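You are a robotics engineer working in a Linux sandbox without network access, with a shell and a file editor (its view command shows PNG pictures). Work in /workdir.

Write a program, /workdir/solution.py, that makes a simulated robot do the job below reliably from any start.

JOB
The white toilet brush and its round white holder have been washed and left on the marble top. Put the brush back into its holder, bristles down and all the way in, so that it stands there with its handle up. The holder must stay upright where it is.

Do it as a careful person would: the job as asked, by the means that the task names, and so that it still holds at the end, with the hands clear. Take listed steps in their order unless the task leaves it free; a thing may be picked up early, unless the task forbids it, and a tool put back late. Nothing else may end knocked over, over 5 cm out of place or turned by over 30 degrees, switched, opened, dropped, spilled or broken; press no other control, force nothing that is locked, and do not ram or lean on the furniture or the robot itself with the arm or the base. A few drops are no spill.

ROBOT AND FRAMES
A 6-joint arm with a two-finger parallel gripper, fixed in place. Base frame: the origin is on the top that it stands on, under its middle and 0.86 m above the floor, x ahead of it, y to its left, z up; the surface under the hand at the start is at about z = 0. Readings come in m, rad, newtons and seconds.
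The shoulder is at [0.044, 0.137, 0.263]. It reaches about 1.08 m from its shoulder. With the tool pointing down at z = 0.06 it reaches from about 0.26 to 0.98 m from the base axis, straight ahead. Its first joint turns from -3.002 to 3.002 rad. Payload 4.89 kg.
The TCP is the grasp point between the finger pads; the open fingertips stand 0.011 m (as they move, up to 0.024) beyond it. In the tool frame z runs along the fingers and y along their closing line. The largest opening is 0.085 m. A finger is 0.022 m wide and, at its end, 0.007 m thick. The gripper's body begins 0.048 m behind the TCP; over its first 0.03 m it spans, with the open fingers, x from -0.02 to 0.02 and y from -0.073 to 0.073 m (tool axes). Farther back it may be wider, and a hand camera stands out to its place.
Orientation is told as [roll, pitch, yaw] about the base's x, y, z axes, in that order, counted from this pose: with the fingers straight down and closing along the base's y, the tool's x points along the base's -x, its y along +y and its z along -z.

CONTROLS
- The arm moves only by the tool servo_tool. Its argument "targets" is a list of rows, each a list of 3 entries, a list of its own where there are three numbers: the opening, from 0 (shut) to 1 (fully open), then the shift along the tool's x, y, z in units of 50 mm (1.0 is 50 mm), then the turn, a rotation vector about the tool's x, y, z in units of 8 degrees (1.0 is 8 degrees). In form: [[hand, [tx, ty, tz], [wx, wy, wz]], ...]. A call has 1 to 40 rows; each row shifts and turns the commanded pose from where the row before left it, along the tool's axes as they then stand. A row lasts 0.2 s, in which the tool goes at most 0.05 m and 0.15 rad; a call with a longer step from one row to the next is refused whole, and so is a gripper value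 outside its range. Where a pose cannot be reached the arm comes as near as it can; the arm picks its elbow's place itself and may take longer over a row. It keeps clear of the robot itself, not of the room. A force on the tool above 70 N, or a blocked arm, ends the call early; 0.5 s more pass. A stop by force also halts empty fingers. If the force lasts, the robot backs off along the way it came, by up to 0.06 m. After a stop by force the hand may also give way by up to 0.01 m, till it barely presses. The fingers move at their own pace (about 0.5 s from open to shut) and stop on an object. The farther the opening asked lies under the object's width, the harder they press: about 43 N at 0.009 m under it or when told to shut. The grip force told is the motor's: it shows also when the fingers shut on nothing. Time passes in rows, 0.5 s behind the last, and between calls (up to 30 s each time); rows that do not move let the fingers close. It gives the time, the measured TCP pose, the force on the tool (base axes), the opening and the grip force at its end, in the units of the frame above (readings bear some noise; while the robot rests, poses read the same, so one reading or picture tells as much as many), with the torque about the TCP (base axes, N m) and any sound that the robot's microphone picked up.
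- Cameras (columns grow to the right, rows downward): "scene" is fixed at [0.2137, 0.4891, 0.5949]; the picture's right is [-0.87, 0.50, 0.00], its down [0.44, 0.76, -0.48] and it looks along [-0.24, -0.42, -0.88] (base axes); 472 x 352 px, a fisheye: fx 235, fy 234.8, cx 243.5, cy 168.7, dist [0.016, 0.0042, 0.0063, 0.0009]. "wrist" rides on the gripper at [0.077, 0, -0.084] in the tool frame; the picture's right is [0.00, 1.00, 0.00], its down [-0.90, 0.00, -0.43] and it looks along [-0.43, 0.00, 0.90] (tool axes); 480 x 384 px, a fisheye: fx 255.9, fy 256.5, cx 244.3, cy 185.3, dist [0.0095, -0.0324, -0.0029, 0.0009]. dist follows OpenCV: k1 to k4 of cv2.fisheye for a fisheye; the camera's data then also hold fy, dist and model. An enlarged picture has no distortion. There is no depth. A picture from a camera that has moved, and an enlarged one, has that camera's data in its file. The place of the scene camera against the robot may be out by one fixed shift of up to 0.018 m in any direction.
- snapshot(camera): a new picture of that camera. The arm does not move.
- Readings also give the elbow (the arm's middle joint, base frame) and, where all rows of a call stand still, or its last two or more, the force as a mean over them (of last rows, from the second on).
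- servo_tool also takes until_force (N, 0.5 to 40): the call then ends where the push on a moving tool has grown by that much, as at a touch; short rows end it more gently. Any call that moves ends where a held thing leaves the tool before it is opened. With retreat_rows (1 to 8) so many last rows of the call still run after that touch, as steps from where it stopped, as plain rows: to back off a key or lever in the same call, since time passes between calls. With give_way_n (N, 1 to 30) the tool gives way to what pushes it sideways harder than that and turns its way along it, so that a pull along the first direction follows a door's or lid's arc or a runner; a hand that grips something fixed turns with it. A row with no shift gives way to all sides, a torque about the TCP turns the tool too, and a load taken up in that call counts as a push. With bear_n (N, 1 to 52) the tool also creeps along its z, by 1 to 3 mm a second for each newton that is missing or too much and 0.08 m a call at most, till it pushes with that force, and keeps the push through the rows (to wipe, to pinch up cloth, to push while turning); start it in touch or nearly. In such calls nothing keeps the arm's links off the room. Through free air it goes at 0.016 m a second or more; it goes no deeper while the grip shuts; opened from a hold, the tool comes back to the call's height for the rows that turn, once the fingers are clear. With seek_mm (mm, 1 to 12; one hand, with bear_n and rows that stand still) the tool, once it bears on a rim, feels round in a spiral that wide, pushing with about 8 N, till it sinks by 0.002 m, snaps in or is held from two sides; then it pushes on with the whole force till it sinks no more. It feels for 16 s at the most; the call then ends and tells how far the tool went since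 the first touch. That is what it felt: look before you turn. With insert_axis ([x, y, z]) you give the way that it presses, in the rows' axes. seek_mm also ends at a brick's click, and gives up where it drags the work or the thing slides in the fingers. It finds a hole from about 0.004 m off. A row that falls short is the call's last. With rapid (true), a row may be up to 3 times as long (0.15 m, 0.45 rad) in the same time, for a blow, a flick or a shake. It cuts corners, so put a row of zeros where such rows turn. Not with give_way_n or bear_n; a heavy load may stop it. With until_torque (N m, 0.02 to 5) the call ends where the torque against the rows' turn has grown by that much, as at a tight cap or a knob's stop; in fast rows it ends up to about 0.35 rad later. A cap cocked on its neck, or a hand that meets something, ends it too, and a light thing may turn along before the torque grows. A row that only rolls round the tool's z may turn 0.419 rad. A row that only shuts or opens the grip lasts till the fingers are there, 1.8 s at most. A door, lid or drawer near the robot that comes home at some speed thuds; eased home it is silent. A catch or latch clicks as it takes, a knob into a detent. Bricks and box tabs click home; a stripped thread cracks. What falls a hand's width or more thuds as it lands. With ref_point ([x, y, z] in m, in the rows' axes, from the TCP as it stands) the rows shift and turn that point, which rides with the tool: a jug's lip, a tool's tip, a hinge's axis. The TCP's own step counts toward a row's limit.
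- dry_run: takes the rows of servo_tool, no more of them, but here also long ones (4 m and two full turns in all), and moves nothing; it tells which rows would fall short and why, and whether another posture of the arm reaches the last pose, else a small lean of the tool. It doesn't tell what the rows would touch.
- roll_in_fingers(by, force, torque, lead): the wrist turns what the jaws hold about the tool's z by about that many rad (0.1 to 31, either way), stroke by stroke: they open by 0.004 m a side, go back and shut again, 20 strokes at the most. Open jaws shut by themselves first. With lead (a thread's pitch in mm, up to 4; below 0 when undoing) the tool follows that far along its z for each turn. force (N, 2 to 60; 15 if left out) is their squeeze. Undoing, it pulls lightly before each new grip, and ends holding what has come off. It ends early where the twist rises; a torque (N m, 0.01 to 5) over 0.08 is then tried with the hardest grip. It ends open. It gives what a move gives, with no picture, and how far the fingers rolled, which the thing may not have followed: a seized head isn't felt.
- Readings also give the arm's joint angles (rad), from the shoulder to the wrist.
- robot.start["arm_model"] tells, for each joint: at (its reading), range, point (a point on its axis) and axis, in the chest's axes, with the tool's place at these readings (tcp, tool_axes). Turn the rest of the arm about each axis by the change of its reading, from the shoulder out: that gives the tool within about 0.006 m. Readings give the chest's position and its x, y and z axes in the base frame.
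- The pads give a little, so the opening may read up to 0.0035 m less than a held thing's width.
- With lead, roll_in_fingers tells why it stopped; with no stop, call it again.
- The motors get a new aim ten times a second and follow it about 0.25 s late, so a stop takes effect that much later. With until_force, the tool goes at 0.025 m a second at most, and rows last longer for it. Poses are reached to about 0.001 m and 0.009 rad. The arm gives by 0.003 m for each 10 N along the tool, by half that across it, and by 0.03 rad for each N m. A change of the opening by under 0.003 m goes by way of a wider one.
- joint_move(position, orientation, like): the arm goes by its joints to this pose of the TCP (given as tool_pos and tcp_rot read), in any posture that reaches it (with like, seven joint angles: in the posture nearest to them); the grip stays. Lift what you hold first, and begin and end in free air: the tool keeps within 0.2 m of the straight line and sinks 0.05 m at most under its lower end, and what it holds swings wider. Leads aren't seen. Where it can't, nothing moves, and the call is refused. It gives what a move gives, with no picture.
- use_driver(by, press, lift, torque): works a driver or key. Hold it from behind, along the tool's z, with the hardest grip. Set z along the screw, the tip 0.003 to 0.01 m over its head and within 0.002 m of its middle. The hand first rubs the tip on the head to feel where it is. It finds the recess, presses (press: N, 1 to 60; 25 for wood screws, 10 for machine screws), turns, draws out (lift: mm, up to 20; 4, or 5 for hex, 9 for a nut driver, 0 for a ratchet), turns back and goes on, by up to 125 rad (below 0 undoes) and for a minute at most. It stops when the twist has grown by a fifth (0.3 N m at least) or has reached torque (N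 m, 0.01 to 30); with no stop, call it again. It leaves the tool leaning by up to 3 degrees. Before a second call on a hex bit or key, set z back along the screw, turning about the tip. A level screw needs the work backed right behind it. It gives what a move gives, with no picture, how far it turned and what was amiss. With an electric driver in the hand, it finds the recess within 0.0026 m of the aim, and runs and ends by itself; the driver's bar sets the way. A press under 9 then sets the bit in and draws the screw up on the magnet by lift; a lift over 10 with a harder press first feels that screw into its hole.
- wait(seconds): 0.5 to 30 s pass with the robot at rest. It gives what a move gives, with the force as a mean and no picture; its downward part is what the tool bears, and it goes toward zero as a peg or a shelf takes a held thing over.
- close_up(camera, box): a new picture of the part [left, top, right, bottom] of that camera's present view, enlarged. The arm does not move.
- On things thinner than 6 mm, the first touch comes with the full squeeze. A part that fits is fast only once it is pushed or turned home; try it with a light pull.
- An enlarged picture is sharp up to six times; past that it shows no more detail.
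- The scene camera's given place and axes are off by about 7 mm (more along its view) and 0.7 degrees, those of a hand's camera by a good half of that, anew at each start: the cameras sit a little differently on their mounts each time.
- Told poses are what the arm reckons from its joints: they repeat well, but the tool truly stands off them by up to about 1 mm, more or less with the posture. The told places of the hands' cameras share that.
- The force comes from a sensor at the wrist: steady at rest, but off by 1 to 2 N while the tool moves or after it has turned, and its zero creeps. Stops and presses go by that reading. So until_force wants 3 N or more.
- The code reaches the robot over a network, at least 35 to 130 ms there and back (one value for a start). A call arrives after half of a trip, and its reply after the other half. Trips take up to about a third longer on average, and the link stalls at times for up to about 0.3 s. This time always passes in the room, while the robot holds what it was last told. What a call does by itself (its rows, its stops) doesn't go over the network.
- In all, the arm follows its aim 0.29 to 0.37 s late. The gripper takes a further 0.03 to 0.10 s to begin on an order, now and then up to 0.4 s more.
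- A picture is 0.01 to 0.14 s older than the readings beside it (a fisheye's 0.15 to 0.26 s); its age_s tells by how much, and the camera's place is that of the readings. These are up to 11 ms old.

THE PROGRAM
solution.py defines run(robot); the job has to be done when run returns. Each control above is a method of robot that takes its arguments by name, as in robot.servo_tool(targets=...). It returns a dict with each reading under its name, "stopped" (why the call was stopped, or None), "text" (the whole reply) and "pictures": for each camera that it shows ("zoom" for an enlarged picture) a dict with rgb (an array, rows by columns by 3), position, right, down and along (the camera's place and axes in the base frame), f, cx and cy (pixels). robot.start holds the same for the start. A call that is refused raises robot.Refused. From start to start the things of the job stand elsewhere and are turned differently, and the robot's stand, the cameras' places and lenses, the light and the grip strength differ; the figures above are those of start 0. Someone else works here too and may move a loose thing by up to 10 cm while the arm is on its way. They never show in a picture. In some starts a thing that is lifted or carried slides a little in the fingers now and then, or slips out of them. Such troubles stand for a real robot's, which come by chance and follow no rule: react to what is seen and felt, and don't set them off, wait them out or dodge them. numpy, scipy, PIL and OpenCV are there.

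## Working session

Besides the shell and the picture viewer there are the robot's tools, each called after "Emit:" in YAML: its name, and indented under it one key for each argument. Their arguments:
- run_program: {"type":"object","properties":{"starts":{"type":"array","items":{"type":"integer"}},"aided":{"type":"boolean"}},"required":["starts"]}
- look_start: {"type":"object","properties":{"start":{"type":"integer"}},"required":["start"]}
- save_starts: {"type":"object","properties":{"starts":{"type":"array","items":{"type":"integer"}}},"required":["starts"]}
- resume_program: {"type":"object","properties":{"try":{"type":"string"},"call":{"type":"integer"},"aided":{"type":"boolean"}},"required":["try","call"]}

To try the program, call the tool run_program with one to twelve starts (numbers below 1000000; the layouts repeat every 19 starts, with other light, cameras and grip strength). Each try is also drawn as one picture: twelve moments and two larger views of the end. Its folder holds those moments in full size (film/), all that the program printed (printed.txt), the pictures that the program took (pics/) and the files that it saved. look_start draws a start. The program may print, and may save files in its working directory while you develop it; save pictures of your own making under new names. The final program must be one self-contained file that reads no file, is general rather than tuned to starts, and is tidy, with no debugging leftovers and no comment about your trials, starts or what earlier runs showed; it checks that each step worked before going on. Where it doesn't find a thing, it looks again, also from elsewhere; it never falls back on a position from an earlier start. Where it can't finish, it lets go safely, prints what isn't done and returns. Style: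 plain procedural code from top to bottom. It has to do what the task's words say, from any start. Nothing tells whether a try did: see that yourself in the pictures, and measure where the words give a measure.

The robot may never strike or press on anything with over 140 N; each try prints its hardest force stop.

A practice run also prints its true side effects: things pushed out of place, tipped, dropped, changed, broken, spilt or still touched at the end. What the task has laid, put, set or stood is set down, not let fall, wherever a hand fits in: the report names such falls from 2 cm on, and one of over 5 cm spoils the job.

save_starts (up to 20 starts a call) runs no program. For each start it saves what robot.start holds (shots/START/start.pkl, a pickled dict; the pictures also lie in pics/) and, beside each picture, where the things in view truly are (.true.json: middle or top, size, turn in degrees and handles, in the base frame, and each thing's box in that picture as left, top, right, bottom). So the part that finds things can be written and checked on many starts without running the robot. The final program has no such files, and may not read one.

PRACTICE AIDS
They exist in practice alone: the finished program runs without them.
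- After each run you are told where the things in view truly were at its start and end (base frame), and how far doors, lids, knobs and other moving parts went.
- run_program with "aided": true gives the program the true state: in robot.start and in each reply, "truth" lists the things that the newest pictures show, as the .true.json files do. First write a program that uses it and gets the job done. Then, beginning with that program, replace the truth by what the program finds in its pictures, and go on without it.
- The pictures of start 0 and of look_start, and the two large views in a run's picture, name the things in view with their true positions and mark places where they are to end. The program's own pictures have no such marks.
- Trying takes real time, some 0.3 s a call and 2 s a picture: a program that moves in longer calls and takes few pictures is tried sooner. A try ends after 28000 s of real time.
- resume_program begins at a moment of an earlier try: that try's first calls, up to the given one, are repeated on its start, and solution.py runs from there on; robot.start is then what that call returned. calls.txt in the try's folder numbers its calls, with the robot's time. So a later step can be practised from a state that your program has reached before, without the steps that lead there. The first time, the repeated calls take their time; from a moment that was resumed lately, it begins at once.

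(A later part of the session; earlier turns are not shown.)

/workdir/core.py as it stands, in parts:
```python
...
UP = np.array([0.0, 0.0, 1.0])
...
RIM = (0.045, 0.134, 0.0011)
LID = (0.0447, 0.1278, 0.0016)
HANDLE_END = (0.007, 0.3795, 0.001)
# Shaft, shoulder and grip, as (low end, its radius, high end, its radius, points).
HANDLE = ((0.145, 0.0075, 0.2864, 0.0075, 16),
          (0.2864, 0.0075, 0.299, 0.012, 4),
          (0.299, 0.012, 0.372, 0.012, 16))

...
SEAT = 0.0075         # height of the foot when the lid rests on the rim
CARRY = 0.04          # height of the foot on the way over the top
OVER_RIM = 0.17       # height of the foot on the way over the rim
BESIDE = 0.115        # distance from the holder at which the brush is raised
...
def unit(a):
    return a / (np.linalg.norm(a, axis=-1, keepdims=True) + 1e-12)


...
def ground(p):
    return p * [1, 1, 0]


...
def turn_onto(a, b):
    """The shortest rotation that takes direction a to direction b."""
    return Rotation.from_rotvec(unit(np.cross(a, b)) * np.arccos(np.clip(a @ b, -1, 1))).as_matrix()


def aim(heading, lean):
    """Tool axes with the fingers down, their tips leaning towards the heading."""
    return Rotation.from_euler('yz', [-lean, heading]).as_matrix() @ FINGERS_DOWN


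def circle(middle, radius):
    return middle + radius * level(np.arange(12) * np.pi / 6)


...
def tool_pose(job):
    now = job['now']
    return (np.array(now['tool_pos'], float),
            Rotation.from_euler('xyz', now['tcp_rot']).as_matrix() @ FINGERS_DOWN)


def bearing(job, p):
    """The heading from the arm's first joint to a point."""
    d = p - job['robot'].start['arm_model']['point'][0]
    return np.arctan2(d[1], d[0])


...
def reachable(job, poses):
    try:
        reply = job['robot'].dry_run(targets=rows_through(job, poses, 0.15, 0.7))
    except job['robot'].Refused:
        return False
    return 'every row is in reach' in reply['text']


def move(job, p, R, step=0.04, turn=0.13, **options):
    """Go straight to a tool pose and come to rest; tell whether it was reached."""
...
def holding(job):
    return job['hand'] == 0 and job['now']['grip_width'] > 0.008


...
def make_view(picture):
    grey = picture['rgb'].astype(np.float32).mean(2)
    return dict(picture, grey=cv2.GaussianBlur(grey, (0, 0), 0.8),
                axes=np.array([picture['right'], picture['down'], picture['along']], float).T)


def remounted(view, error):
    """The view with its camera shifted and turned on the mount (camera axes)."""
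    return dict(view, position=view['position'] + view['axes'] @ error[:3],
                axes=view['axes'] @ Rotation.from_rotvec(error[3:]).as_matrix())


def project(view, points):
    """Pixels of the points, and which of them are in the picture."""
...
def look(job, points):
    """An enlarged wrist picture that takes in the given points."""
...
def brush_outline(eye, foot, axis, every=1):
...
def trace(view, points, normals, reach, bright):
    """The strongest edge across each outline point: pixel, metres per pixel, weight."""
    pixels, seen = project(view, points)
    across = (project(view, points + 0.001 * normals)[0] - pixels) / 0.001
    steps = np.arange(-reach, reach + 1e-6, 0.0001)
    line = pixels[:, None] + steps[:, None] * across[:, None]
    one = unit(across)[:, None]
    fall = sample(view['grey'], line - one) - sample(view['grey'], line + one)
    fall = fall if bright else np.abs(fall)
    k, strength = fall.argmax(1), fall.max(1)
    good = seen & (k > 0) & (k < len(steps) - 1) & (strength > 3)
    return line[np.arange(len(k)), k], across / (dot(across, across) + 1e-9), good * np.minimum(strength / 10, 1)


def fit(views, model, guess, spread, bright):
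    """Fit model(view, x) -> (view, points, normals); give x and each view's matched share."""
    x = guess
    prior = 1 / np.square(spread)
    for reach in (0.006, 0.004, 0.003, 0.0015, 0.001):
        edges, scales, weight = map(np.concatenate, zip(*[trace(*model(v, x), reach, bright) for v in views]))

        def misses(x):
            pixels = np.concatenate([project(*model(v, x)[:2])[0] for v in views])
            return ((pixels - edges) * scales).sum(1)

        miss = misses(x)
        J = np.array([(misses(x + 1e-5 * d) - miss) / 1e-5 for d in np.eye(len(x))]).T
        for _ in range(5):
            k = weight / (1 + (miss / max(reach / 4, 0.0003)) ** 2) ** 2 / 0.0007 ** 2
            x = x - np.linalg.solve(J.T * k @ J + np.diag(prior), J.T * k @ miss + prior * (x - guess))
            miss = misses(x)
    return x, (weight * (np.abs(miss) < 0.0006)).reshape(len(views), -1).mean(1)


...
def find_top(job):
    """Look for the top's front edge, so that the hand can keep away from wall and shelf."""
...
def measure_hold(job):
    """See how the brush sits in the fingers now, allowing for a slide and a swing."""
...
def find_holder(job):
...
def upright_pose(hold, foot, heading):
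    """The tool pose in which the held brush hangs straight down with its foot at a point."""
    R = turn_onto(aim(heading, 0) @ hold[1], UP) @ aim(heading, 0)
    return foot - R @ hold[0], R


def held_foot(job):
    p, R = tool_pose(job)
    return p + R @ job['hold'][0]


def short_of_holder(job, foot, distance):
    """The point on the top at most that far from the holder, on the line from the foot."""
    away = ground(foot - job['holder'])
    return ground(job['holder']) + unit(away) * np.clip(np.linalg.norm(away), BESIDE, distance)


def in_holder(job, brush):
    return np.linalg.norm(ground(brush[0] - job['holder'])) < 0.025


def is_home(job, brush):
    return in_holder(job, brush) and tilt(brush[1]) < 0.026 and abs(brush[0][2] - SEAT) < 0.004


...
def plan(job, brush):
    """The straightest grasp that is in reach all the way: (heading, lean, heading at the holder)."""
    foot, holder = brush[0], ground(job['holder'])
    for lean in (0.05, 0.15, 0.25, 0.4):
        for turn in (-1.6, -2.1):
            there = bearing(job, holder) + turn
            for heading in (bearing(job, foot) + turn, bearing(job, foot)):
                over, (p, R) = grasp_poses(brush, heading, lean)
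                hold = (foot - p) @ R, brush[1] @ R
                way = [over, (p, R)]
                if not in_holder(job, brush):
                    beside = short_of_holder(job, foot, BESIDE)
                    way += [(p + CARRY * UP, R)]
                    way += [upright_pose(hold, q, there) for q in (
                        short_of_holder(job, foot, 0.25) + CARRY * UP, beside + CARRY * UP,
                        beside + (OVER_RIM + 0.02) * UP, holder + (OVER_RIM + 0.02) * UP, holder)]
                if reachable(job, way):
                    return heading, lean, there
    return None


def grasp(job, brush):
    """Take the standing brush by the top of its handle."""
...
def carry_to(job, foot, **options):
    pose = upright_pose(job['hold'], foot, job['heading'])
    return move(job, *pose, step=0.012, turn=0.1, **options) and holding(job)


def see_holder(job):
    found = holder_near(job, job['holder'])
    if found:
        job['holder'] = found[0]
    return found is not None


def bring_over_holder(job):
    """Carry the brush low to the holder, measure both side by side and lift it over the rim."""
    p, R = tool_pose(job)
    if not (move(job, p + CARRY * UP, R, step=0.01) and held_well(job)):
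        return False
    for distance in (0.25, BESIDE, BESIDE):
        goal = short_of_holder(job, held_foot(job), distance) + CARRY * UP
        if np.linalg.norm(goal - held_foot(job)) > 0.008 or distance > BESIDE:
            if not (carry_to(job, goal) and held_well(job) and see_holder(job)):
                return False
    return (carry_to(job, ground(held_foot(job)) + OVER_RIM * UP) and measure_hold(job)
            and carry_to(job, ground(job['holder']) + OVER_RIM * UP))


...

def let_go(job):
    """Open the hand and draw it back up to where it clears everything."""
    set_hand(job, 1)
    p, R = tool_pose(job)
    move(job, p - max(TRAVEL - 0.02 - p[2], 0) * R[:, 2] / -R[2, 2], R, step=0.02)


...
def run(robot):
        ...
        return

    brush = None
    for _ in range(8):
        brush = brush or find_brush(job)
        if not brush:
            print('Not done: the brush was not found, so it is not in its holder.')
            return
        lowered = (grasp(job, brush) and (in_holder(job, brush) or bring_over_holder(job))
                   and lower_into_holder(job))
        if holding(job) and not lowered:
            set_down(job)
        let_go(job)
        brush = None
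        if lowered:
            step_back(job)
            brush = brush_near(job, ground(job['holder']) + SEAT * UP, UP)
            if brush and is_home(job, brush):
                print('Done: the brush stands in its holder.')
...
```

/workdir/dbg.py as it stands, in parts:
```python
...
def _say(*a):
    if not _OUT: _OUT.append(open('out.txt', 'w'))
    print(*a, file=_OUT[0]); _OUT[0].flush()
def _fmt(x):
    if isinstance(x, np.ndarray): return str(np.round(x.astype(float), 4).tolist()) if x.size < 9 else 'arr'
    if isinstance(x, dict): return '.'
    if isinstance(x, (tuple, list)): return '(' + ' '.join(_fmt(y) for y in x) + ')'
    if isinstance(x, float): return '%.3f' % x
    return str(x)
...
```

View /workdir/pics/m.png

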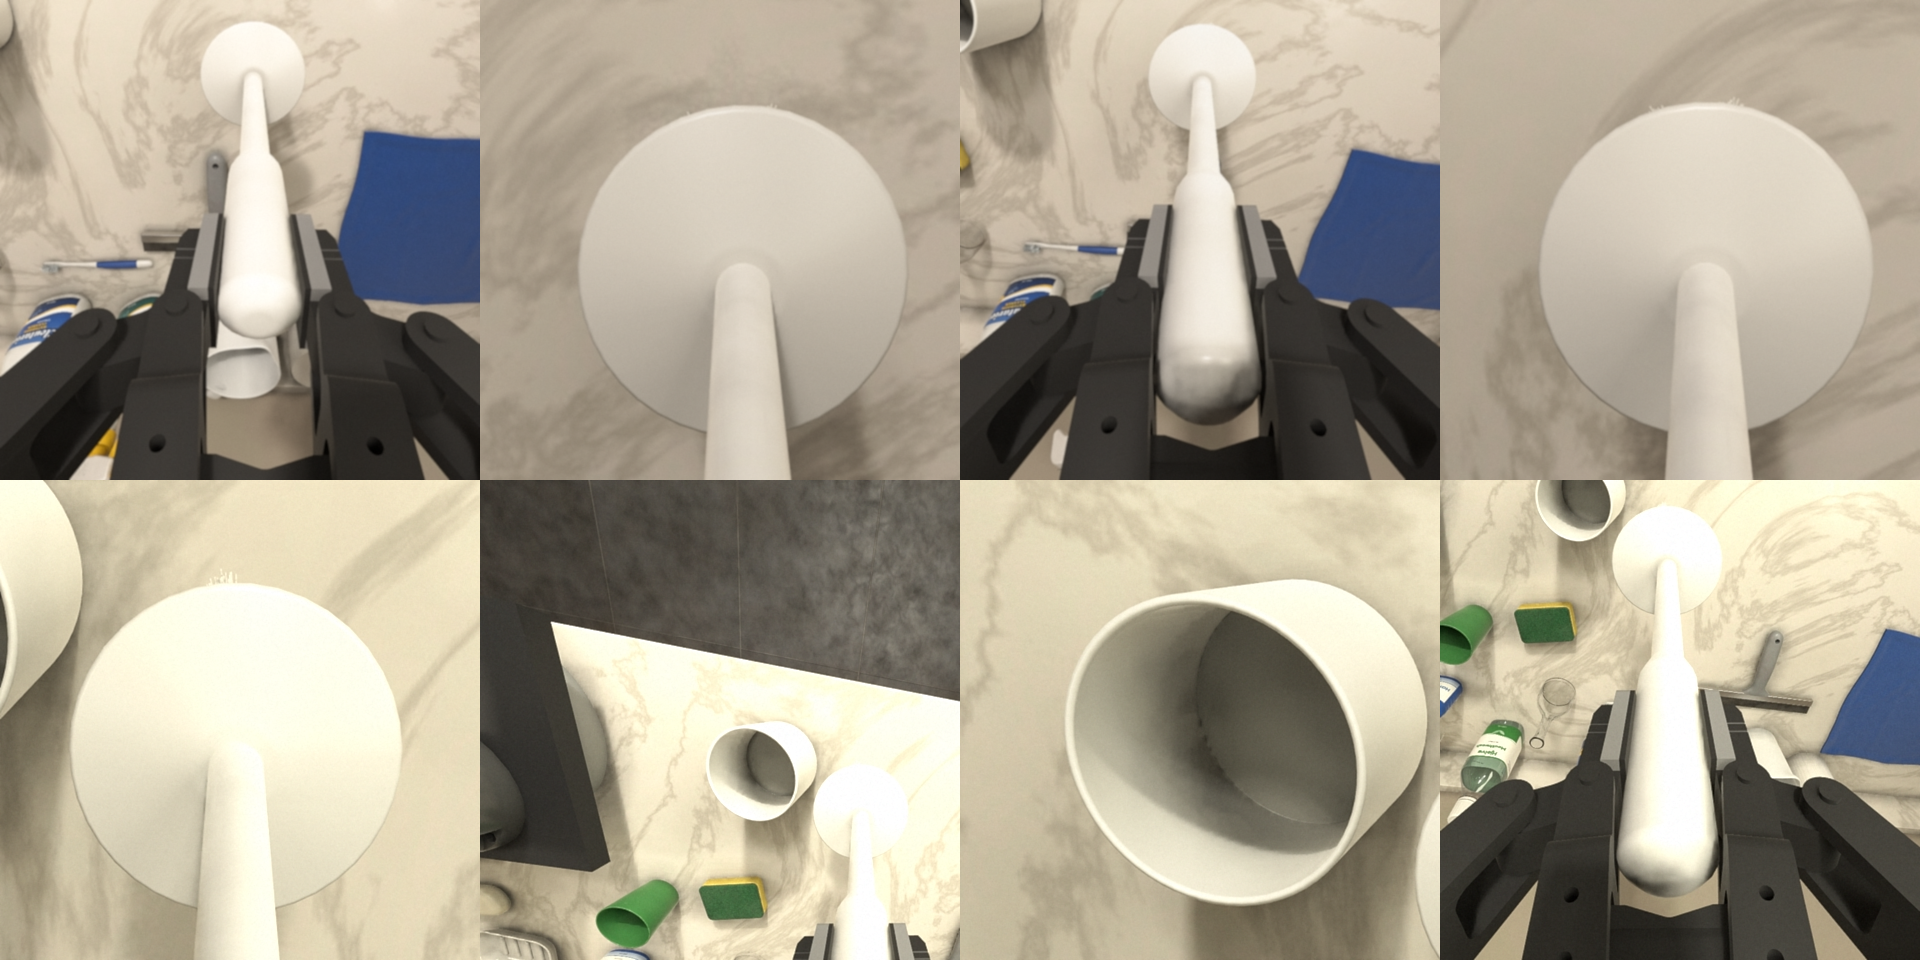

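```bash
cd /workdir && cat > t4.py <<'E'
from core import *
import pickle,glob,re
np.set_printoptions(suppress=True,linewidth=200,precision=2)
for d in sorted(glob.glob('runs/016_*'))[:5]:
    L=pickle.load(open(d+'/log.pkl','rb')); X=[]
    for e in L:
        p,R=tool_pose(e); v=make_view(e['pic'])
        A=R.T@v['axes']
        if not X: A0=A
        X.append(np.r_[(v['position']-p)@R, Rotation.from_matrix(A@A0.T).as_rotvec()])
    print(d,np.std(X,0)*1000, e['mount']*1000)
E
python t4.py
```

```text
runs/016_start1 [0.44 0.42 0.15 0.91 1.02 0.79] [ 0.06 -0.76 -1.05  8.27  0.78 -0.96]
runs/016_start12 [0.33 0.8  0.18 1.87 1.1  0.97] [ 1.86  1.85 -5.61  6.42  1.58  0.43]
runs/016_start15 [0.39 0.29 0.2  0.99 1.13 0.75] [-1.74 -0.93  3.64  6.03 -9.62 -6.64]
runs/016_start16 [0.34 0.37 0.24 0.72 0.59 0.72] [ 2.85 -2.3  -2.04 -5.24  0.6   1.9 ]
runs/016_start17 [0.43 0.36 0.17 0.86 0.56 0.67] [-0.05  0.04 -0.69 -3.9   1.07 -0.73]
```

```bash
cd /workdir && cat core.py > solution.py && cat >> solution.py <<'E'
def run(robot):
    np.set_printoptions(suppress=True,linewidth=200,precision=1)
    job = {'robot': robot, 'now': robot.start, 'hand': 1, 'mount': np.zeros(6)}
    p, R = tool_pose(job)
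    lens = make_view(robot.start['pictures']['wrist'])
    job['lens'] = dict(lens, position=(lens['position'] - p) @ R, axes=R.T @ lens['axes'])
    job['top'] = find_top(job); h = find_holder(job)
    R = aim(bearing(job, h) - 1.6, 0.05); p = h + 0.37 * UP
    move(job, p, R)
    out = open('out.txt', 'w')
    def e(q, Q): return np.r_[q - p, Rotation.from_matrix(Q @ R.T).as_rotvec()] * 1000
    def rep(tag):
        a = e(*tool_pose(job))
        v = look(job, circle(h + RIM[1] * UP, 0.065))
        b = fit([v], rim_model, h, [0.02, 0.02, 0.005], True)[0]
        r = robot.close_up(camera='wrist', box=[100, 100, 200, 200]); v = make_view(r['pictures']['zoom'])
        Q = v['axes'] @ job['lens']['axes'].T
        print(tag, 'move', a, 'reply', e(*tool_pose({'now': r})) if 'tool_pos' in r else list(r), 'cam', e(v['position'] - Q @ job['lens']['position'], Q), 'rim', (b - h) * 1000, file=out)
    rep('start')
    for k in range(3):
        job['now'] = robot.wait(seconds=0.5); rep('wait')
    for k in range(3):
        job['now'] = robot.servo_tool(targets=[[1, [0, 0, 0], [0, 0, 0]]] * 2); rep('zero')
    for k in range(6):
        job['now'] = robot.servo_tool(targets=[[1, [0, 0, 0.1 * (-1) ** k], [0, 0, 0]]] + [[1, [0, 0, 0], [0, 0, 0]]] * 2); rep('open z')
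    for k in range(6):
        job['now'] = robot.servo_tool(targets=[[1, [0, 0.01, 0], [0, 0, 0]]] + [[1, [0, 0, 0], [0, 0, 0]]] * 2); rep('open y')
    for k in range(6):
        move(job, p, R); rep('closed')
    out.close()
E
```

```text
(no output)
```

Emit:
run_program:
  starts: [16]
  aided: true

```text
start 16: the program ran to its end; ended at 65 s after 100 calls; force stops 0; side effects: none; picture: runs/017_start16/film.png
truly, at the start (base frame, m): toilet brush middle [0.022, 0.628, 0.19], turned -21.0 degrees; toilet brush holder middle [-0.009, 0.347, 0.068], turned -12.0 degrees
truly, at the end (base frame, m): toilet brush middle [0.022, 0.628, 0.19], turned -21.0 degrees; toilet brush top [-0.009, 0.347, 0.006], turned -12.0 degrees; toilet brush holder middle [-0.009, 0.347, 0.068], turned -12.0 degrees; sponge middle [0.22, 0.28, 0.016]
```

```bash
cd /workdir && cat runs/017_start16/out.txt
```

```text
start move [-0.4 -0.4  0.2 -3.1  0.5  5.6] reply ['stopped', 'text', '3.84 times; it has an f, cx and cy of its own', 'truth', 'pictures'] cam [-0.8 -0.7  0.1 -4.5  1.5  5.3] rim [ 0.1  1.1 -0.7]
wait move [-0.4 -0.4  0.2 -3.1  0.5  5.6] reply ['stopped', 'text', '3.84 times; it has an f, cx and cy of its own', 'truth', 'pictures'] cam [-0.8 -0.7  0.1 -4.5  1.7  5.3] rim [ 0.1  1.2 -0.6]
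wait move [-0.4 -0.4  0.2 -3.1  0.5  5.6] reply ['stopped', 'text', '3.84 times; it has an f, cx and cy of its own', 'truth', 'pictures'] cam [-0.8 -0.7  0.1 -4.5  1.7  5.3] rim [ 0.2  1.2 -0.7]
wait move [-0.4 -0.4  0.2 -3.1  0.5  5.6] reply ['stopped', 'text', '3.84 times; it has an f, cx and cy of its own', 'truth', 'pictures'] cam [-0.8 -0.7  0.1 -4.5  1.7  5.3] rim [ 0.1  1.2 -0.6]
zero move [-0.4 -0.4  0.2 -3.1  0.5  5.6] reply ['stopped', 'text', '3.84 times; it has an f, cx and cy of its own', 'truth', 'pictures'] cam [-0.8 -0.7  0.1 -4.5  1.7  5.3] rim [ 1.1  1.1 -2.1]
zero move [-0.4 -0.4  0.2 -3.1  0.5  5.6] reply ['stopped', 'text', '3.84 times; it has an f, cx and cy of its own', 'truth', 'pictures'] cam [-0.8 -0.7  0.1 -4.6  1.6  5.3] rim [ 0.1  1.2 -0.7]
zero move [-0.4 -0.4  0.2 -3.1  0.5  5.6] reply ['stopped', 'text', '3.84 times; it has an f, cx and cy of its own', 'truth', 'pictures'] cam [-0.8 -0.7  0.1 -4.5  1.7  5.3] rim [ 0.1  1.2 -0.8]
open z move [ 0.6 -0.7 -4.1 -3.1  0.5  3.6] reply ['stopped', 'text', '3.84 times; it has an f, cx and cy of its own', 'truth', 'pictures'] cam [ 0.5 -1.2 -4.5 -4.3  1.5  4.8] rim [ 0.3  1.1 -0.9]
open z move [-0.  -0.5  0.8 -4.1  0.3  5.6] reply ['stopped', 'text', '3.84 times; it has an f, cx and cy of its own', 'truth', 'pictures'] cam [-0.2 -1.1  0.2 -4.4  1.7  5. ] rim [ 0.3  0.9 -1. ]
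open z move [-0.1 -0.5 -4.7 -4.1  0.3  5.6] reply ['stopped', 'text', '3.84 times; it has an f, cx and cy of its own', 'truth', 'pictures'] cam [-0.2 -0.8 -5.  -4.5  1.7  5.1] rim [ 0.3  1.1 -0.9]
open z move [-0.2 -0.4  0.4 -4.1  0.3  5.6] reply ['stopped', 'text', '3.84 times; it has an f, cx and cy of its own', 'truth', 'pictures'] cam [-0.4 -0.8  0.1 -4.3  1.8  4.6] rim [ 0.   1.2 -1. ]
open z move [ 0.2 -0.4 -4.  -4.1  0.3  5.6] reply ['stopped', 'text', '3.84 times; it has an f, cx and cy of its own', 'truth', 'pictures'] cam [-0.1 -0.8 -4.3 -4.2  1.7  5.2] rim [ 0.3  1.2 -1. ]
open z move [-0.2 -0.4  0.4 -4.1  0.3  5.6] reply ['stopped', 'text', '3.84 times; it has an f, cx and cy of its own', 'truth', 'pictures'] cam [-0.3 -0.7  0.1 -4.4  1.5  5.1] rim [ 0.2  1.3 -0.9]
open y move [-0.2 -0.4  0.4 -4.1  0.3  5.6] reply ['stopped', 'text', '3.84 times; it has an f, cx and cy of its own', 'truth', 'pictures'] cam [-0.1 -0.7  0.1 -4.2  1.4  5.1] rim [ 0.3  1.3 -0.9]
open y move [ 0.5  0.5  0.2 -4.1  0.3  5.6] reply ['stopped', 'text', '3.84 times; it has an f, cx and cy of its own', 'truth', 'pictures'] cam [ 0.2  0.   0.1 -4.4  1.6  5.1] rim [ 0.4  1.  -0.8]
open y move [-0.3  0.8  0.1 -4.1  0.3  5.6] reply ['stopped', 'text', '3.84 times; it has an f, cx and cy of its own', 'truth', 'pictures'] cam [-0.6  0.6 -0.1 -4.3  1.9  5. ] rim [ 0.4  1.2 -1.2]
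open y move [-0.3  1.8  0.2 -4.1  0.3  5.6] reply ['stopped', 'text', '3.84 times; it has an f, cx and cy of its own', 'truth', 'pictures'] cam [-0.4  1.3  0.  -4.2  1.6  4.9] rim [ 0.3  1.  -1.1]
open y move [-0.3  1.8  0.2 -4.1  0.3  5.6] reply ['stopped', 'text', '3.84 times; it has an f, cx and cy of its own', 'truth', 'pictures'] cam [-0.4  1.3  0.  -4.2  1.6  4.9] rim [ 0.3  1.  -1.1]
open y move [ 0.1  2.7  0.1 -4.1  0.3  5.6] reply ['stopped', 'text', '3.84 times; it has an f, cx and cy of its own', 'truth', 'pictures'] cam [-0.2  2.5 -0.  -4.2  1.9  5.1] rim [ 0.1  1.3 -0.8]
closed move [-0.9 -0.1  0.3  5.4 -2.2 -5. ] reply ['stopped', 'text', '3.84 times; it has an f, cx and cy of its own', 'truth', 'pictures'] cam [-1.2 -0.8 -0.2  4.1 -1.4 -3.4] rim [ 0.2  0.9 -1.1]
closed move [ 0.5  0.4  0.4 -6.4  2.   5.5] reply ['stopped', 'text', '3.84 times; it has an f, cx and cy of its own', 'truth', 'pictures'] cam [ 0.2 -0.1 -0.2 -5.6  2.1  5. ] rim [ 0.2  1.1 -1. ]
closed move [ 0.1 -0.7  0.1  3.3 -1.5 -4.1] reply ['stopped', 'text', '3.84 times; it has an f, cx and cy of its own', 'truth', 'pictures'] cam [-0.3 -1.2 -0.1  2.8 -1.3 -3.5] rim [ 0.2  1.  -1.2]
closed move [-0.3  0.1  0.2  3.3 -1.5 -4.1] reply ['stopped', 'text', '3.84 times; it has an f, cx and cy of its own', 'truth', 'pictures'] cam [-0.5 -0.1 -0.3  2.6 -1.2 -3.2] rim [ 0.4  1.2 -1. ]
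closed move [-0.3  0.2  0.2 -5.4  2.1  5.5] reply ['stopped', 'text', '3.84 times; it has an f, cx and cy of its own', 'truth', 'pictures'] cam [-0.6 -0.1 -0.3 -5.5  2.1  5.5] rim [ 0.2  1.2 -1. ]
closed move [ 0.9  0.  -0.7  2.1 -0.7 -1.1] reply ['stopped', 'text', '3.84 times; it has an f, cx and cy of its own', 'truth', 'pictures'] cam [ 0.6 -0.5 -1.2  0.7  0.3 -0.5] rim [ 0.2  0.9 -1.1]
```

```bash
cd /workdir && cat > t5.py <<'E'
import core
from core import *
import pickle,glob,re,ast
np.set_printoptions(suppress=True,linewidth=200,precision=1)
D=[]
for d in sorted(glob.glob('runs/01[56]_*')):
    L=pickle.load(open(d+'/log.pkl','rb')); ls=open(d+'/out.txt').read().split('\n'); S=[]
    for i,l in enumerate(ls):
        if 'measure_hold True' in l:
            k=int(ls[i-2].split()[-1]); f,a=[np.array(ast.literal_eval(x)) for x in re.findall(r'\[[^\]]*\]',ls[i-1])[:2]]
            S.append(([remounted(make_view(L[j]['pic']),L[j]['mount']) for j in (k-1,k)],f,unit(a),np.array(L[k]['truth']['brush'][0]),tool_pose(L[k])))
    D.append((d,S))
def fb(views,foot,axis,dz=0):
    sideways = turn_onto(UP, axis)[:, :2]
    def pose(x):
        direction = unit(axis + sideways @ x[3:])
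        return x[:3] - LID[1] * direction, direction
    x,share=fit(views, lambda v, x: (v, *brush_outline(v['position'], *pose(x))),np.r_[foot+(LID[1]+dz)*axis,0,0],[0.01, 0.01, 0.005, 0.05, 0.05], False)
    return pose(x)
if __name__=='__main__':
  res=[[],[]]
  for d,S in D:
    print(d,[np.array([((lambda f,a:f+0.1905*a)(*fb(V,f,a,dz))-t)[2]*1000 for V,f,a,t,_ in S]) for dz in (0,0.003)])
    for V,f,a,t,_ in S[:-1]:
        for j in (0,1):
            p,n=brush_outline(V[j]['position'],f,a); e,s,w=trace(V[j],p,n,0.002,False)
            res[j].append(np.where(w>0,((e-project(V[j],p)[0])*s).sum(1)*1000,np.nan))
  for j in (0,1):
    m=np.nanmedian(res[j],0); s=np.nanstd(res[j],0)
    for a,b in ((0,16),(32,40),(40,56),(56,72),(72,120),(120,134)): print(j,a,m[a:b],'sd',np.nanmean(s[a:b]).round(2))
E
python t5.py 2>/dev/null
```

```text
runs/015_start0 [array([-1. , -0.4, -0.6, -0.9, -1. ]), array([-0.9, -0.4, -0.5, -0.7, -0.9])]
runs/015_start6 [array([-0.4, -0.1, -0.3, -0.1, -0.1,  0.1]), array([-0.3, -0.1, -0.2, -0.1, -0.1,  0.2])]
runs/016_start1 [array([ 0.5,  0.9,  0.9, -1. , -0.5]), array([ 0.6,  0.9,  0.9, -0.8, -0.4])]
runs/016_start12 [array([-2.2, -1.4, -2.1, -1.7, -1.2, -2.1]), array([-2.1, -1.3, -2. , -1.6, -1.1, -2.1])]
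runs/016_start15 [array([-1.4,  0.4, -1.7, -1.2, -1.5, -1.8, -0.7]), array([-1.2, -1.2, -0.8,  0.2, -1.4, -1.7, -0.6])]
runs/016_start16 [array([-1. , -0.9,  1. ,  2.1, -1.8]), array([ 1. ,  0.6,  1.1,  2.2, -1.7])]
runs/016_start17 [array([ 0.4, -0. ,  0.8, -0. ,  1.5]), array([0.5, 0.1, 0.8, 0.1, 1.5])]
runs/016_start4 [array([ 1.1,  0.5,  1.5, -0.1,  3. ]), array([1.2, 0.9, 1.6, 1. , 1.5])]
runs/016_start6 [array([-0.9, -1.8, -0.6, -0. , -0.9, -0.8, -0.7, -0.9, -1.6]), array([-0.8, -0.5, -0.6,  0. , -0.8, -0.7, -0.6, -0.8, -1.5])]
runs/016_start7 [array([0.8, 0.6, 0.8, 1.2, 2. ]), array([0.8, 0.6, 0.8, 1.3, 2.1])]
runs/016_start8 [array([-1.4, -0.5,  0.1,  0.9,  3. ]), array([-1.4,  0.7,  1.5,  1. ,  3.1])]
0 0 [0.  0.  0.2 0.1 0.  0.2 0.1 0.1 0.1 0.1 0.  0.1 0.2 0.  0.1 0.1] sd 0.25
0 32 [ 1.2  0.4 -0.3 -0.6  1.3  0.3 -0.4 -0.6] sd 0.64
0 40 [-0.2  0.1  0.  -0.1 -0.4 -0.4 -0.3 -0.3 -0.4 -0.4 -0.3  0.  -0.1 -0.1 -0.   0. ] sd 0.62
0 56 [-0.1  0.   0.  -0.2 -0.4 -0.4 -0.5 -0.5 -0.5 -0.8 -0.3 -0.1 -0.1  0.   0.1  0.1] sd 0.64
0 72 [ 0.1  0.1  0.  -0.2 -0.2 -0.3 -0.4 -0.4 -0.4 -0.4 -0.4 -0.2 -0.1 -0.1 -0.1  0.   0.   0.   0.   0.1  0.2  0.1  0.2  0.2  0.2  0.2  0.1  0.2  0.2  0.1  0.2  0.1  0.2  0.1  0.1  0.1  0.   0.   0.
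 -0.  -0.  -0.1 -0.1 -0.2 -0.1 -0.1 -0.1 -0.1] sd 0.35
0 120 [ 1.1  0.4  0.1  0.  -0.1  0.   0.1  0.  -0.1 -0.2 -0.1 -0.   0.1  0.9] sd 0.64
1 0 [-0.1 -0.1 -0.1 -0.1 -0.1 -0.1 -0.   0.  -0.1 -0.1  0.   0.   0.   0.   nan  nan] sd 0.14
1 32 [nan nan nan nan nan nan nan nan] sd nan
1 40 [nan nan nan nan nan nan nan nan nan nan nan nan nan nan nan nan] sd nan
1 56 [nan nan nan nan nan nan nan nan nan nan nan nan nan nan nan nan] sd nan
1 72 [ 0.3  0.3  0.3  0.3  0.2  0.1  0.   0.   0.   0.  -0.   0.   0.   0.   0.   0.   0.   0.   0.   0.   0.1  0.   0.   0.   0.  -0.1 -0.1 -0.1 -0.1 -0.1 -0.1 -0.1 -0.1 -0.1 -0.2 -0.1  0.   0.  -0.
  0.   0.   0.   0.   0.1  0.1  0.2  0.1  0.2] sd 0.25
1 120 [nan nan nan nan nan nan nan nan nan nan nan nan nan nan] sd nan
```

```bash
cd /workdir && cat > t6.py <<'E'
from t5 import *
np.set_printoptions(precision=2)
def setp(P):
    core.HANDLE=((0.145,0.0075,P[0],P[1],16),(P[0],P[1],P[2],P[3],8),(P[2],P[3],0.372,P[4],12))
    core.LID=(P[5],P[6],P[7]); core.HANDLE_END=(P[8],P[9],P[10])
P0=np.array([0.283,0.0075,0.302,0.0118,0.012,0.0447,0.1278,0.0016,0.007,0.3795,0.001])
for it in range(2):
  PS=[]
  for d,S in D:
    for V,f,a,t,_ in S[:-1]:
        sw=turn_onto(UP,a)[:,:2]
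        def model(v,x):
            setp(x[5:]); ax=unit(a+sw@x[3:5]); return (v,*brush_outline(v['position'],x[:3]-0.1905*ax,ax))
        x,sh=fit(V,model,np.r_[(f+0.1905*a)[:2],t[2],0,0,P0],[.01,.01,.0005,.05,.05]+[.002]*11,False)
        PS.append(x[5:])
  P0=np.median(PS,0); print(P0*1000,np.std(PS,0)*1000)
setp(P0)
np.set_printoptions(precision=1)
for d,S in D:
    print(d,[np.array([((lambda f,a:f+0.1905*a)(*fb(V,f,a,dz))-t)[2]*1000 for V,f,a,t,_ in S]) for dz in (0,0.003)])
E
python t6.py
```

```text
[283.25   7.5  301.82  11.74  12.02  44.63 127.67   1.64   7.21 379.63   1.22] [0.16 0.09 0.27 0.56 0.66 0.08 0.08 0.07 0.28 0.68 0.71]
[283.5    7.49 301.65  11.6   11.98  44.59 127.55   1.7    7.39 379.76   1.34] [0.15 0.1  0.24 0.6  0.6  0.08 0.08 0.07 0.28 0.68 0.71]
runs/015_start0 [array([-1. , -0.5, -0.2, -0.8, -0.8]), array([-0.6, -0.4, -0. , -0.4, -0.6])]
runs/015_start6 [array([-0.5, -0.3, -0.2, -0.3, -0.3, -0.1]), array([-0.5, -0.3, -0.1, -0.3, -0.2,  0. ])]
runs/016_start1 [array([ 0.4,  0.8,  0.8, -1. , -0.6]), array([0.4, 0.8, 0.9, 0.6, 1.1])]
runs/016_start12 [array([-1.9, -1.7, -2.2, -1.9, -1.7, -3. ]), array([-0.9, -1.7, -2.2, -1.6, -1.4, -2.8])]
runs/016_start15 [array([-1.2,  0.4, -0.8,  0.3, -0.5, -2. , -1.1]), array([-1. , -1.2, -0.7,  0.9, -0.3, -1.9, -1.1])]
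runs/016_start16 [array([ 0.9,  0.4,  1.1,  1. , -1.8]), array([ 1. ,  0.5,  1.2,  1.1, -1.7])]
runs/016_start17 [array([ 0.3, -0.1,  0.5, -0. ,  1.3]), array([ 0.4, -0. ,  0.6,  0. ,  1.4])]
runs/016_start4 [array([1.3, 1.5, 1.5, 0.9, 2.9]), array([1.3, 1.6, 1.5, 2.1, 1.6])]
runs/016_start6 [array([-0.9, -0.5,  0.3, -0.1,  0.1, -0.8, -0.7, -0.9, -0.1]), array([-0.8, -0.5,  0.4,  1.2,  0.7,  0.8,  0.5,  0.6,  0.6])]
runs/016_start7 [array([0.5, 0.6, 0.6, 1.1, 1.7]), array([0.5, 0.6, 0.7, 1.1, 1.8])]
runs/016_start8 [array([-0.8,  0.7,  1.3,  1.2,  2.3]), array([-0.7,  0.8,  1.4,  1.2,  2.4])]
```

```bash
cd /workdir && python - <<'E'
s=open('core.py').read()
s=s.replace("fall = fall if bright else np.abs(fall)","fall = fall if bright else np.maximum(fall, -0.4 * fall)")
open('core.py','w').write(s)
E
python t6.py; sed -i 's/max(reach \/ 4, 0.0003)/max(reach \/ 3, 0.0006)/' core.py; python t6.py
```

```text
[283.23   7.5  301.82  11.59  11.77  44.62 127.68   1.64   7.2  379.83   1.4 ] [0.15 0.09 0.2  0.57 0.6  0.08 0.08 0.07 0.32 0.7  0.75]
[283.43   7.48 301.7   11.53  11.72  44.58 127.58   1.7    7.35 379.93   1.56] [0.15 0.09 0.22 0.58 0.64 0.08 0.08 0.08 0.36 0.71 0.78]
runs/015_start0 [array([-0.9, -0.5,  0.1, -1. , -0.7]), array([ 0.1, -0.3,  0.2, -1. , -0.6])]
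runs/015_start6 [array([-0.5, -0.3, -0.3, -0.4, -0.6, -0. ]), array([-0.5, -0.2, -0.3, -0.3, -0.6,  0. ])]
runs/016_start1 [array([0.3, 0.6, 0.7, 0.6, 1.1]), array([0.3, 0.7, 0.7, 0.7, 1.4])]
runs/016_start12 [array([-1.4, -1.8, -2.2, -2. , -2.9, -2.9]), array([-1.3, -1.8, -2.2, -1.6, -2.4, -2.7])]
runs/016_start15 [array([-0.9, -0.2, -0.4,  1.1, -0.5, -1.1,  0.2]), array([-0.6, -1.2, -0.1,  1.1, -0.3, -1. ,  0.6])]
runs/016_start16 [array([ 0.4,  0.2,  0.8,  0.6, -0.7]), array([ 0.5,  0.2,  0.9,  0.7, -0.5])]
runs/016_start17 [array([ 0.3, -0.3,  0.3, -0.2,  1.1]), array([ 0.4, -0.2,  0.3, -0.2,  1.3])]
runs/016_start4 [array([1.2, 1.3, 1.2, 1. , 3.2]), array([1.2, 1.3, 1.2, 2.1, 1.7])]
runs/016_start6 [array([-1. , -0.6,  0.2,  0.4,  0.4,  0.2,  0.3, -1.1,  0.5]), array([-0.4, -0.6,  0.2,  1.3,  0.5,  0.8,  0.5,  0.4,  0.8])]
runs/016_start7 [array([0.3, 0.5, 0.6, 0.9, 1.6]), array([0.3, 0.5, 0.5, 1. , 1.7])]
runs/016_start8 [array([-0.6,  0.7,  1.1,  1. ,  1.9]), array([0.3, 0.8, 1.2, 1.1, 2. ])]
[283.48   7.48 301.68  11.67  11.69  44.54 127.58   1.71   7.57 379.75   1.43] [0.25 0.09 0.34 0.55 0.7  0.13 0.15 0.13 0.46 0.8  0.84]
[283.95   7.47 301.49  11.57  11.67  44.44 127.38   1.84   8.05 379.72   1.62] [0.26 0.09 0.33 0.53 0.71 0.13 0.16 0.13 0.54 0.79 0.87]
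runs/015_start0 [array([ 0.4, -0.4,  0.4, -0.4, -1.2]), array([ 0.4, -0.4,  0.4, -1.3, -1.2])]
runs/015_start6 [array([-0.6, -0.4, -0.4, -0.6, -0.8, -0.2]), array([-0.6, -0.4, -0.4, -0.5, -0.8, -0.2])]
runs/016_start1 [array([ 0.2,  0.5,  0.5, -1.4,  1.4]), array([0.3, 0.6, 0.6, 0.6, 5.6])]
runs/016_start12 [array([-1.1, -2.1, -2.3, -2. , -2.4, -3. ]), array([-1. , -2. , -2.3, -2. , -2.4, -3. ])]
runs/016_start15 [array([-0.7, -0.1,  0.5,  1.1, -0.3, -1. ,  0.7]), array([-0.7, -0.1,  0.5,  1.1, -0.3, -0.9,  0.8])]
runs/016_start16 [array([ 0.5,  0.2,  0.8,  0.6, -0.7]), array([ 0.5,  0.2,  0.8,  0.6, -0.7])]
runs/016_start17 [array([ 0.2, -0.4,  0.3, -0.3,  1.2]), array([ 0.2, -0.4,  0.3, -0.3,  1.2])]
runs/016_start4 [array([1.1, 1.3, 1.1, 2.3, 3.8]), array([1.1, 1.4, 1.1, 2.3, 3.8])]
runs/016_start6 [array([-1. , -0.7,  0.5,  0.4,  0.6,  0.8,  0.6, -1.3,  0.4]), array([-1. ,  0.8,  0.5,  1.3,  0.7,  0.8,  0.6,  0.6,  0.5])]
runs/016_start7 [array([0.2, 0.3, 0.4, 0.9, 1.5]), array([0.3, 0.4, 0.4, 0.9, 1.5])]
runs/016_start8 [array([0.4, 0.9, 1.2, 1.3, 2. ]), array([0.5, 1. , 1.2, 1.4, 2. ])]
```

```bash
cd /workdir && python - <<'E'
s=open('core.py').read()
s=s.replace("max(reach / 3, 0.0006)","max(reach / 4, 0.0003)")
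s=s.replace("""HANDLE = ((0.145, 0.0075, 0.2864, 0.0075, 16),
          (0.2864, 0.0075, 0.299, 0.012, 4),
          (0.299, 0.012, 0.372, 0.012, 16))""","""HANDLE = ((0.145, 0.0075, 0.2835, 0.0075, 16),
          (0.2835, 0.0075, 0.3017, 0.0116, 8),
          (0.3017, 0.0116, 0.372, 0.0118, 12))""")
s=s.replace("LID = (0.0447, 0.1278, 0.0016)","LID = (0.0446, 0.1276, 0.0017)").replace("(0.007, 0.3795, 0.001)","(0.0073, 0.3799, 0.0015)")
a=s.index("    return (carry_to(job, ground(held_foot(job)) + OVER_RIM"); b=s.index("def let_go")
s=s[:a]+'''    return (shift_to(job, ground(held_foot(job)) + OVER_RIM * UP) and measure_hold(job)
            and shift_to(job, ground(job['holder']) + OVER_RIM * UP))


def lower_into_holder(job):
    """Lower the brush till it touches; while the lid catches on the rim, try again a little aside."""
    middle = ground(job['holder'])
    shift_to(job, middle + 0.03 * UP, until_force=4)
    for place in (middle, middle, *circle(middle, 0.001)[::2], middle):
        if not measure_hold(job) or held_foot(job)[2] > 0.06:
            return False
        if held_foot(job)[2] < SEAT + 0.003:
            break
        for _ in range(2):
            shift_to(job, place + 0.019 * UP, until_force=4)
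        _say('ALIGN', _fmt(tool_pose(job)[0] + tool_pose(job)[1] @ (job['hold'][0] + LID[1] * job['hold'][1]) - middle))
        shift_to(job, place, step=0.002, until_force=3)
        _say('TOUCH', _fmt(tool_pose(job)[0] + tool_pose(job)[1] @ (job['hold'][0] + LID[1] * job['hold'][1]) - middle - LID[1] * UP))
    return True


'''+s[b:]
s=s.replace('''def see_holder(job):''','''def shift_to(job, foot, step=0.012, **options):
    """Like carry_to, but without turning the hand, which places the lid more exactly."""
    R = tool_pose(job)[1]
    lid = job['hold'][0] + LID[1] * job['hold'][1]
    return move(job, foot + LID[1] * UP - R @ lid, R, step=step, **options) and holding(job)


def see_holder(job):''')
s=s.replace("""                way = [over, (p, R)]
                if not in_holder(job, brush):
                    beside = short_of_holder(job, foot, BESIDE)
                    way += [(p + CARRY * UP, R)]
                    way += [upright_pose(hold, q, there) for q in (
                        short_of_holder(job, foot, 0.25) + CARRY * UP, beside + CARRY * UP,
                        beside + (OVER_RIM + 0.02) * UP, holder + (OVER_RIM + 0.02) * UP, holder)]
                if reachable(job, way):
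""","""                if reachable(job, [over, (p, R)] + [upright_pose(hold, q, there) for q in stops]):
""")
s=s.replace("""    for lean in (0.05, 0.15, 0.25, 0.4):
""","""    stops = [holder + (OVER_RIM + 0.02) * UP, holder]
    if not in_holder(job, brush):
        beside = short_of_holder(job, foot, BESIDE)
        stops = [short_of_holder(job, foot, 0.25) + CARRY * UP, beside + CARRY * UP,
                 beside + (OVER_RIM + 0.02) * UP] + stops
    for lean in (0.05, 0.15, 0.25, 0.4):
""")
s=s.replace("""        lowered = (grasp(job, brush) and (in_holder(job, brush) or bring_over_holder(job))
                   and lower_into_holder(job))
""","""        lowered = grasp(job, brush) and bring_over_holder(job) and lower_into_holder(job)
""")
s=s.replace("""    p, R = tool_pose(job)
    if not (move(job, p + CARRY""","""    if in_holder(job, held_foot(job)):
        return carry_to(job, ground(job['holder']) + 0.03 * UP)
    p, R = tool_pose(job)
    if not (move(job, p + CARRY""")
s=s.replace("""def in_holder(job, brush):
    return np.linalg.norm(ground(brush[0] - job['holder'])) < 0.025""","""def in_holder(job, foot):
    return np.linalg.norm(ground(foot - job['holder'])) < 0.025""").replace("return in_holder(job, brush) and","return in_holder(job, brush[0]) and").replace("if not in_holder(job, brush):","if not in_holder(job, foot):")
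open('core.py','w').write(s)
E
cat core.py dbg.py > solution.py
```

```text
(no output)
```

Emit:
run_program:
  starts: [2,3,5,9,10,11,13,14,18,25,35]
  aided: true

```text
start 2: the program ran to its end; ended at 78 s after 79 calls; force stops 0; side effects: none; picture: runs/018_start2/film.png
truly, at the start (base frame, m): toilet brush middle [0.028, 0.73, 0.19], turned -125.0 degrees; toilet brush top [0.154, 0.589, 0.006], turned 160.0 degrees; toilet brush holder middle [0.154, 0.589, 0.068], turned 160.0 degrees; sponge middle [0.22, 0.38, 0.016]; plastic cup middle [0.24, 0.25, 0.05], turned -90.0 degrees; bud vase middle [0.38, 0.4, 0.075], turned -90.0 degrees
truly, at the end (base frame, m): toilet brush middle [0.154, 0.589, 0.198], turned -136.0 degrees; toilet brush holder middle [0.154, 0.589, 0.068], turned 160.0 degrees
truly, parts that move: glass spray trigger turns from 0 (shut) to 20 (open) degrees: -0 at the start, -0 to -0 on the way, -0 at the end; bathroom spray trigger turns from 0 (shut) to 20 (open) degrees: -0 at the start, -0 to -0 on the way, -0 at the end
Done: the brush stands in its holder.

start 3: the program ran to its end; ended at 87 s after 83 calls; force stops 0; side effects: none; picture: runs/018_start3/film.png
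truly, at the start (base frame, m): toilet brush middle [0.032, 0.804, 0.19], turned 44.0 degrees; toilet brush top [-0.001, 0.484, 0.006], turned -74.0 degrees; bathroom spray trigger middle [0.488, 0.444, 0.225], turned to -0.0 degrees (shut 0.0, open 20.0); glass spray trigger middle [0.479, 0.59, 0.225], turned to -0.0 degrees (shut 0.0, open 20.0); bathroom spray middle [0.5, 0.41, 0.135], turned -70.0 degrees; bud vase middle [0.38, 0.3, 0.075], turned -90.0 degrees; toothbrush middle [0.395, 0.49, 0.008], turned -87.0 degrees; sponge middle [0.22, 0.28, 0.016]; glass spray middle [0.5, 0.56, 0.135], turned -55.0 degrees; toilet brush holder middle [-0.001, 0.484, 0.068], turned -74.0 degrees; lid middle [0.51, 0.19, 0.202], turned -90.0 degrees; squeegee middle [0.27, 0.7, 0.012], turned -90.0 degrees; plastic cup middle [0.24, 0.15, 0.05], turned -90.0 degrees; soap dispenser pump middle [0.4, 0.08, 0.158], slid to -0.0 (shut 0.0, open 0.013); mouthwash bottle middle [0.51, 0.19, 0.107], turned -90.0 degrees; measuring jug middle [0.48, 0.73, 0.073], turned -30.0 degrees
truly, at the end (base frame, m): toilet brush middle [-0.001, 0.484, 0.198], turned 49.0 degrees; toilet brush holder middle [-0.001, 0.484, 0.068], turned -74.0 degrees
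truly, parts that move: bathroom spray trigger turns from 0 (shut) to 20 (open) degrees: -0 at the start, -0 to -0 on the way, -0 at the end; glass spray trigger turns from 0 (shut) to 20 (open) degrees: -0 at the start, -0 to -0 on the way, -0 at the end; soap dispenser pump slides from 0 (shut) to 13 (open) mm: -0 at the start, -0 to -0 on the way, -0 at the end
Done: the brush stands in its holder.

start 5: the program ran to its end; ended at 74 s after 71 calls; force stops 0; side effects: none; picture: runs/018_start5/film.png
truly, at the start (base frame, m): toilet brush middle [0.062, 0.783, 0.19], turned 112.0 degrees; toilet brush top [0.019, 0.537, 0.006], turned 150.0 degrees; toilet brush holder middle [0.019, 0.537, 0.068], turned 150.0 degrees
truly, at the end (base frame, m): toilet brush middle [0.019, 0.537, 0.198], turned 116.0 degrees; toilet brush holder middle [0.019, 0.537, 0.068], turned 150.0 degrees
Done: the brush stands in its holder.

start 9: the program ran to its end; ended at 78 s after 71 calls; force stops 0; side effects: none; picture: runs/018_start9/film.png
truly, at the start (base frame, m): toilet brush middle [0.754, 0.022, 0.19], turned 105.0 degrees; toilet brush top [0.385, 0.026, 0.006], turned 67.0 degrees; toilet brush holder middle [0.385, 0.026, 0.068], turned 67.0 degrees
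truly, at the end (base frame, m): toilet brush middle [0.385, 0.026, 0.198], turned 109.0 degrees; toilet brush top [0.385, 0.026, 0.006], turned 66.0 degrees; toilet brush holder middle [0.385, 0.026, 0.068], turned 66.0 degrees
Done: the brush stands in its holder.

start 10: the program ran to its end; ended at 91 s after 83 calls; force stops 0; side effects: none; picture: runs/018_start10/film.png
truly, at the start (base frame, m): toilet brush middle [0.502, 0.512, 0.19], turned -119.0 degrees; toilet brush top [0.349, 0.4, 0.006], turned 129.0 degrees; toilet brush holder middle [0.349, 0.4, 0.068], turned 129.0 degrees
truly, at the end (base frame, m): toilet brush middle [0.349, 0.401, 0.198], turned -114.0 degrees; toilet brush holder middle [0.349, 0.4, 0.068], turned 129.0 degrees
Done: the brush stands in its holder.

start 11: the program ran to its end; ended at 120 s after 117 calls; force stops 0; side effects: none; picture: runs/018_start11/film.png
truly, at the start (base frame, m): toilet brush middle [0.027, 0.731, 0.19], turned 23.0 degrees; toilet brush top [0.053, 0.441, 0.006], turned 180.0 degrees; toilet brush holder middle [0.053, 0.441, 0.068], turned 180.0 degrees; sponge middle [0.22, 0.28, 0.016]; bathroom spray trigger middle [0.487, 0.444, 0.225], turned to -0.0 degrees (shut 0.0, open 20.0); glass spray trigger middle [0.479, 0.59, 0.225], turned to -0.0 degrees (shut 0.0, open 20.0); squeegee middle [0.27, 0.7, 0.012], turned -90.0 degrees
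truly, at the end (base frame, m): toilet brush middle [0.053, 0.441, 0.198], turned 22.0 degrees; toilet brush holder middle [0.053, 0.441, 0.068], turned 179.0 degrees
truly, parts that move: bathroom spray trigger turns from 0 (shut) to 20 (open) degrees: -0 at the start, -0 to -0 on the way, -0 at the end; glass spray trigger turns from 0 (shut) to 20 (open) degrees: -0 at the start, -0 to -0 on the way, -0 at the end
Done: the brush stands in its holder.

start 13: the program ran to its end; ended at 89 s after 86 calls; force stops 0; side effects: none; picture: runs/018_start13/film.png
truly, at the start (base frame, m): toilet brush middle [0.544, 0.48, 0.19], turned -175.0 degrees; toilet brush top [0.284, 0.339, 0.006], turned -100.0 degrees; toilet brush holder middle [0.284, 0.339, 0.068], turned -100.0 degrees
truly, at the end (base frame, m): toilet brush middle [0.284, 0.34, 0.198], turned -164.0 degrees; toilet brush top [0.284, 0.339, 0.006], turned -100.0 degrees; toilet brush holder middle [0.284, 0.339, 0.068], turned -100.0 degrees
Done: the brush stands in its holder.

start 14: the program ran to its end; ended at 112 s after 113 calls; force stops 0; side effects: none; picture: runs/018_start14/film.png
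truly, at the start (base frame, m): toilet brush middle [0.566, 0.558, 0.19], turned 81.0 degrees; toilet brush top [0.33, 0.373, 0.006], turned 44.0 degrees; toilet brush holder middle [0.33, 0.373, 0.068], turned 44.0 degrees
truly, at the end (base frame, m): toilet brush middle [0.33, 0.372, 0.198], turned 84.0 degrees; toilet brush holder middle [0.33, 0.373, 0.068], turned 44.0 degrees
Done: the brush stands in its holder.

start 18: the program ran to its end; ended at 98 s after 92 calls; force stops 0; side effects: none; picture: runs/018_start18/film.png
truly, at the start (base frame, m): toilet brush middle [0.64, 0.614, 0.19], turned -64.0 degrees; toilet brush holder middle [0.301, 0.374, 0.068], turned -160.0 degrees
truly, at the end (base frame, m): toilet brush middle [0.301, 0.374, 0.198], turned -145.0 degrees; toilet brush holder middle [0.301, 0.374, 0.068], turned -160.0 degrees
Done: the brush stands in its holder.

start 25: the program ran to its end; ended at 154 s after 159 calls; force stops 0; side effects: none; picture: runs/018_start25/film.png
truly, at the start (base frame, m): toilet brush middle [0.046, 0.771, 0.19], turned -108.0 degrees; toilet brush top [0.055, 0.37, 0.006], turned 74.0 degrees
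truly, at the end (base frame, m): toilet brush middle [0.055, 0.37, 0.198], turned -110.0 degrees; toilet brush top [0.055, 0.37, 0.006], turned 74.0 degrees; toilet brush holder middle [0.055, 0.37, 0.068], turned 74.0 degrees
Done: the brush stands in its holder.

start 35: the program ran to its end; ended at 114 s after 117 calls; force stops 0; side effects: none; picture: runs/018_start35/film.png
truly, at the start (base frame, m): toilet brush middle [0.022, 0.628, 0.19], turned -21.0 degrees; bathroom spray trigger middle [0.487, 0.444, 0.225], turned to -0.0 degrees (shut 0.0, open 20.0); bathroom spray middle [0.5, 0.41, 0.135], turned -70.0 degrees; bud vase middle [0.38, 0.3, 0.075], turned -90.0 degrees; sponge middle [0.22, 0.28, 0.016]; glass spray middle [0.5, 0.56, 0.135], turned -55.0 degrees; soap dispenser pump middle [0.4, 0.08, 0.158], slid to -0.0 (shut 0.0, open 0.013); toothbrush middle [0.395, 0.49, 0.008], turned -87.0 degrees; plastic cup middle [0.24, 0.15, 0.05], turned -90.0 degrees; toilet brush holder middle [-0.009, 0.347, 0.068], turned -12.0 degrees; mouthwash bottle middle [0.51, 0.19, 0.107], turned -90.0 degrees
truly, at the end (base frame, m): toilet brush middle [-0.009, 0.347, 0.198], turned -14.0 degrees; toilet brush holder middle [-0.009, 0.347, 0.068], turned -12.0 degrees
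truly, parts that move: bathroom spray trigger turns from 0 (shut) to 20 (open) degrees: -0 at the start, -0 to -0 on the way, -0 at the end; soap dispenser pump slides from 0 (shut) to 13 (open) mm: -0 at the start, -0 to -0 on the way, -0 at the end
Done: the brush stands in its holder.
```

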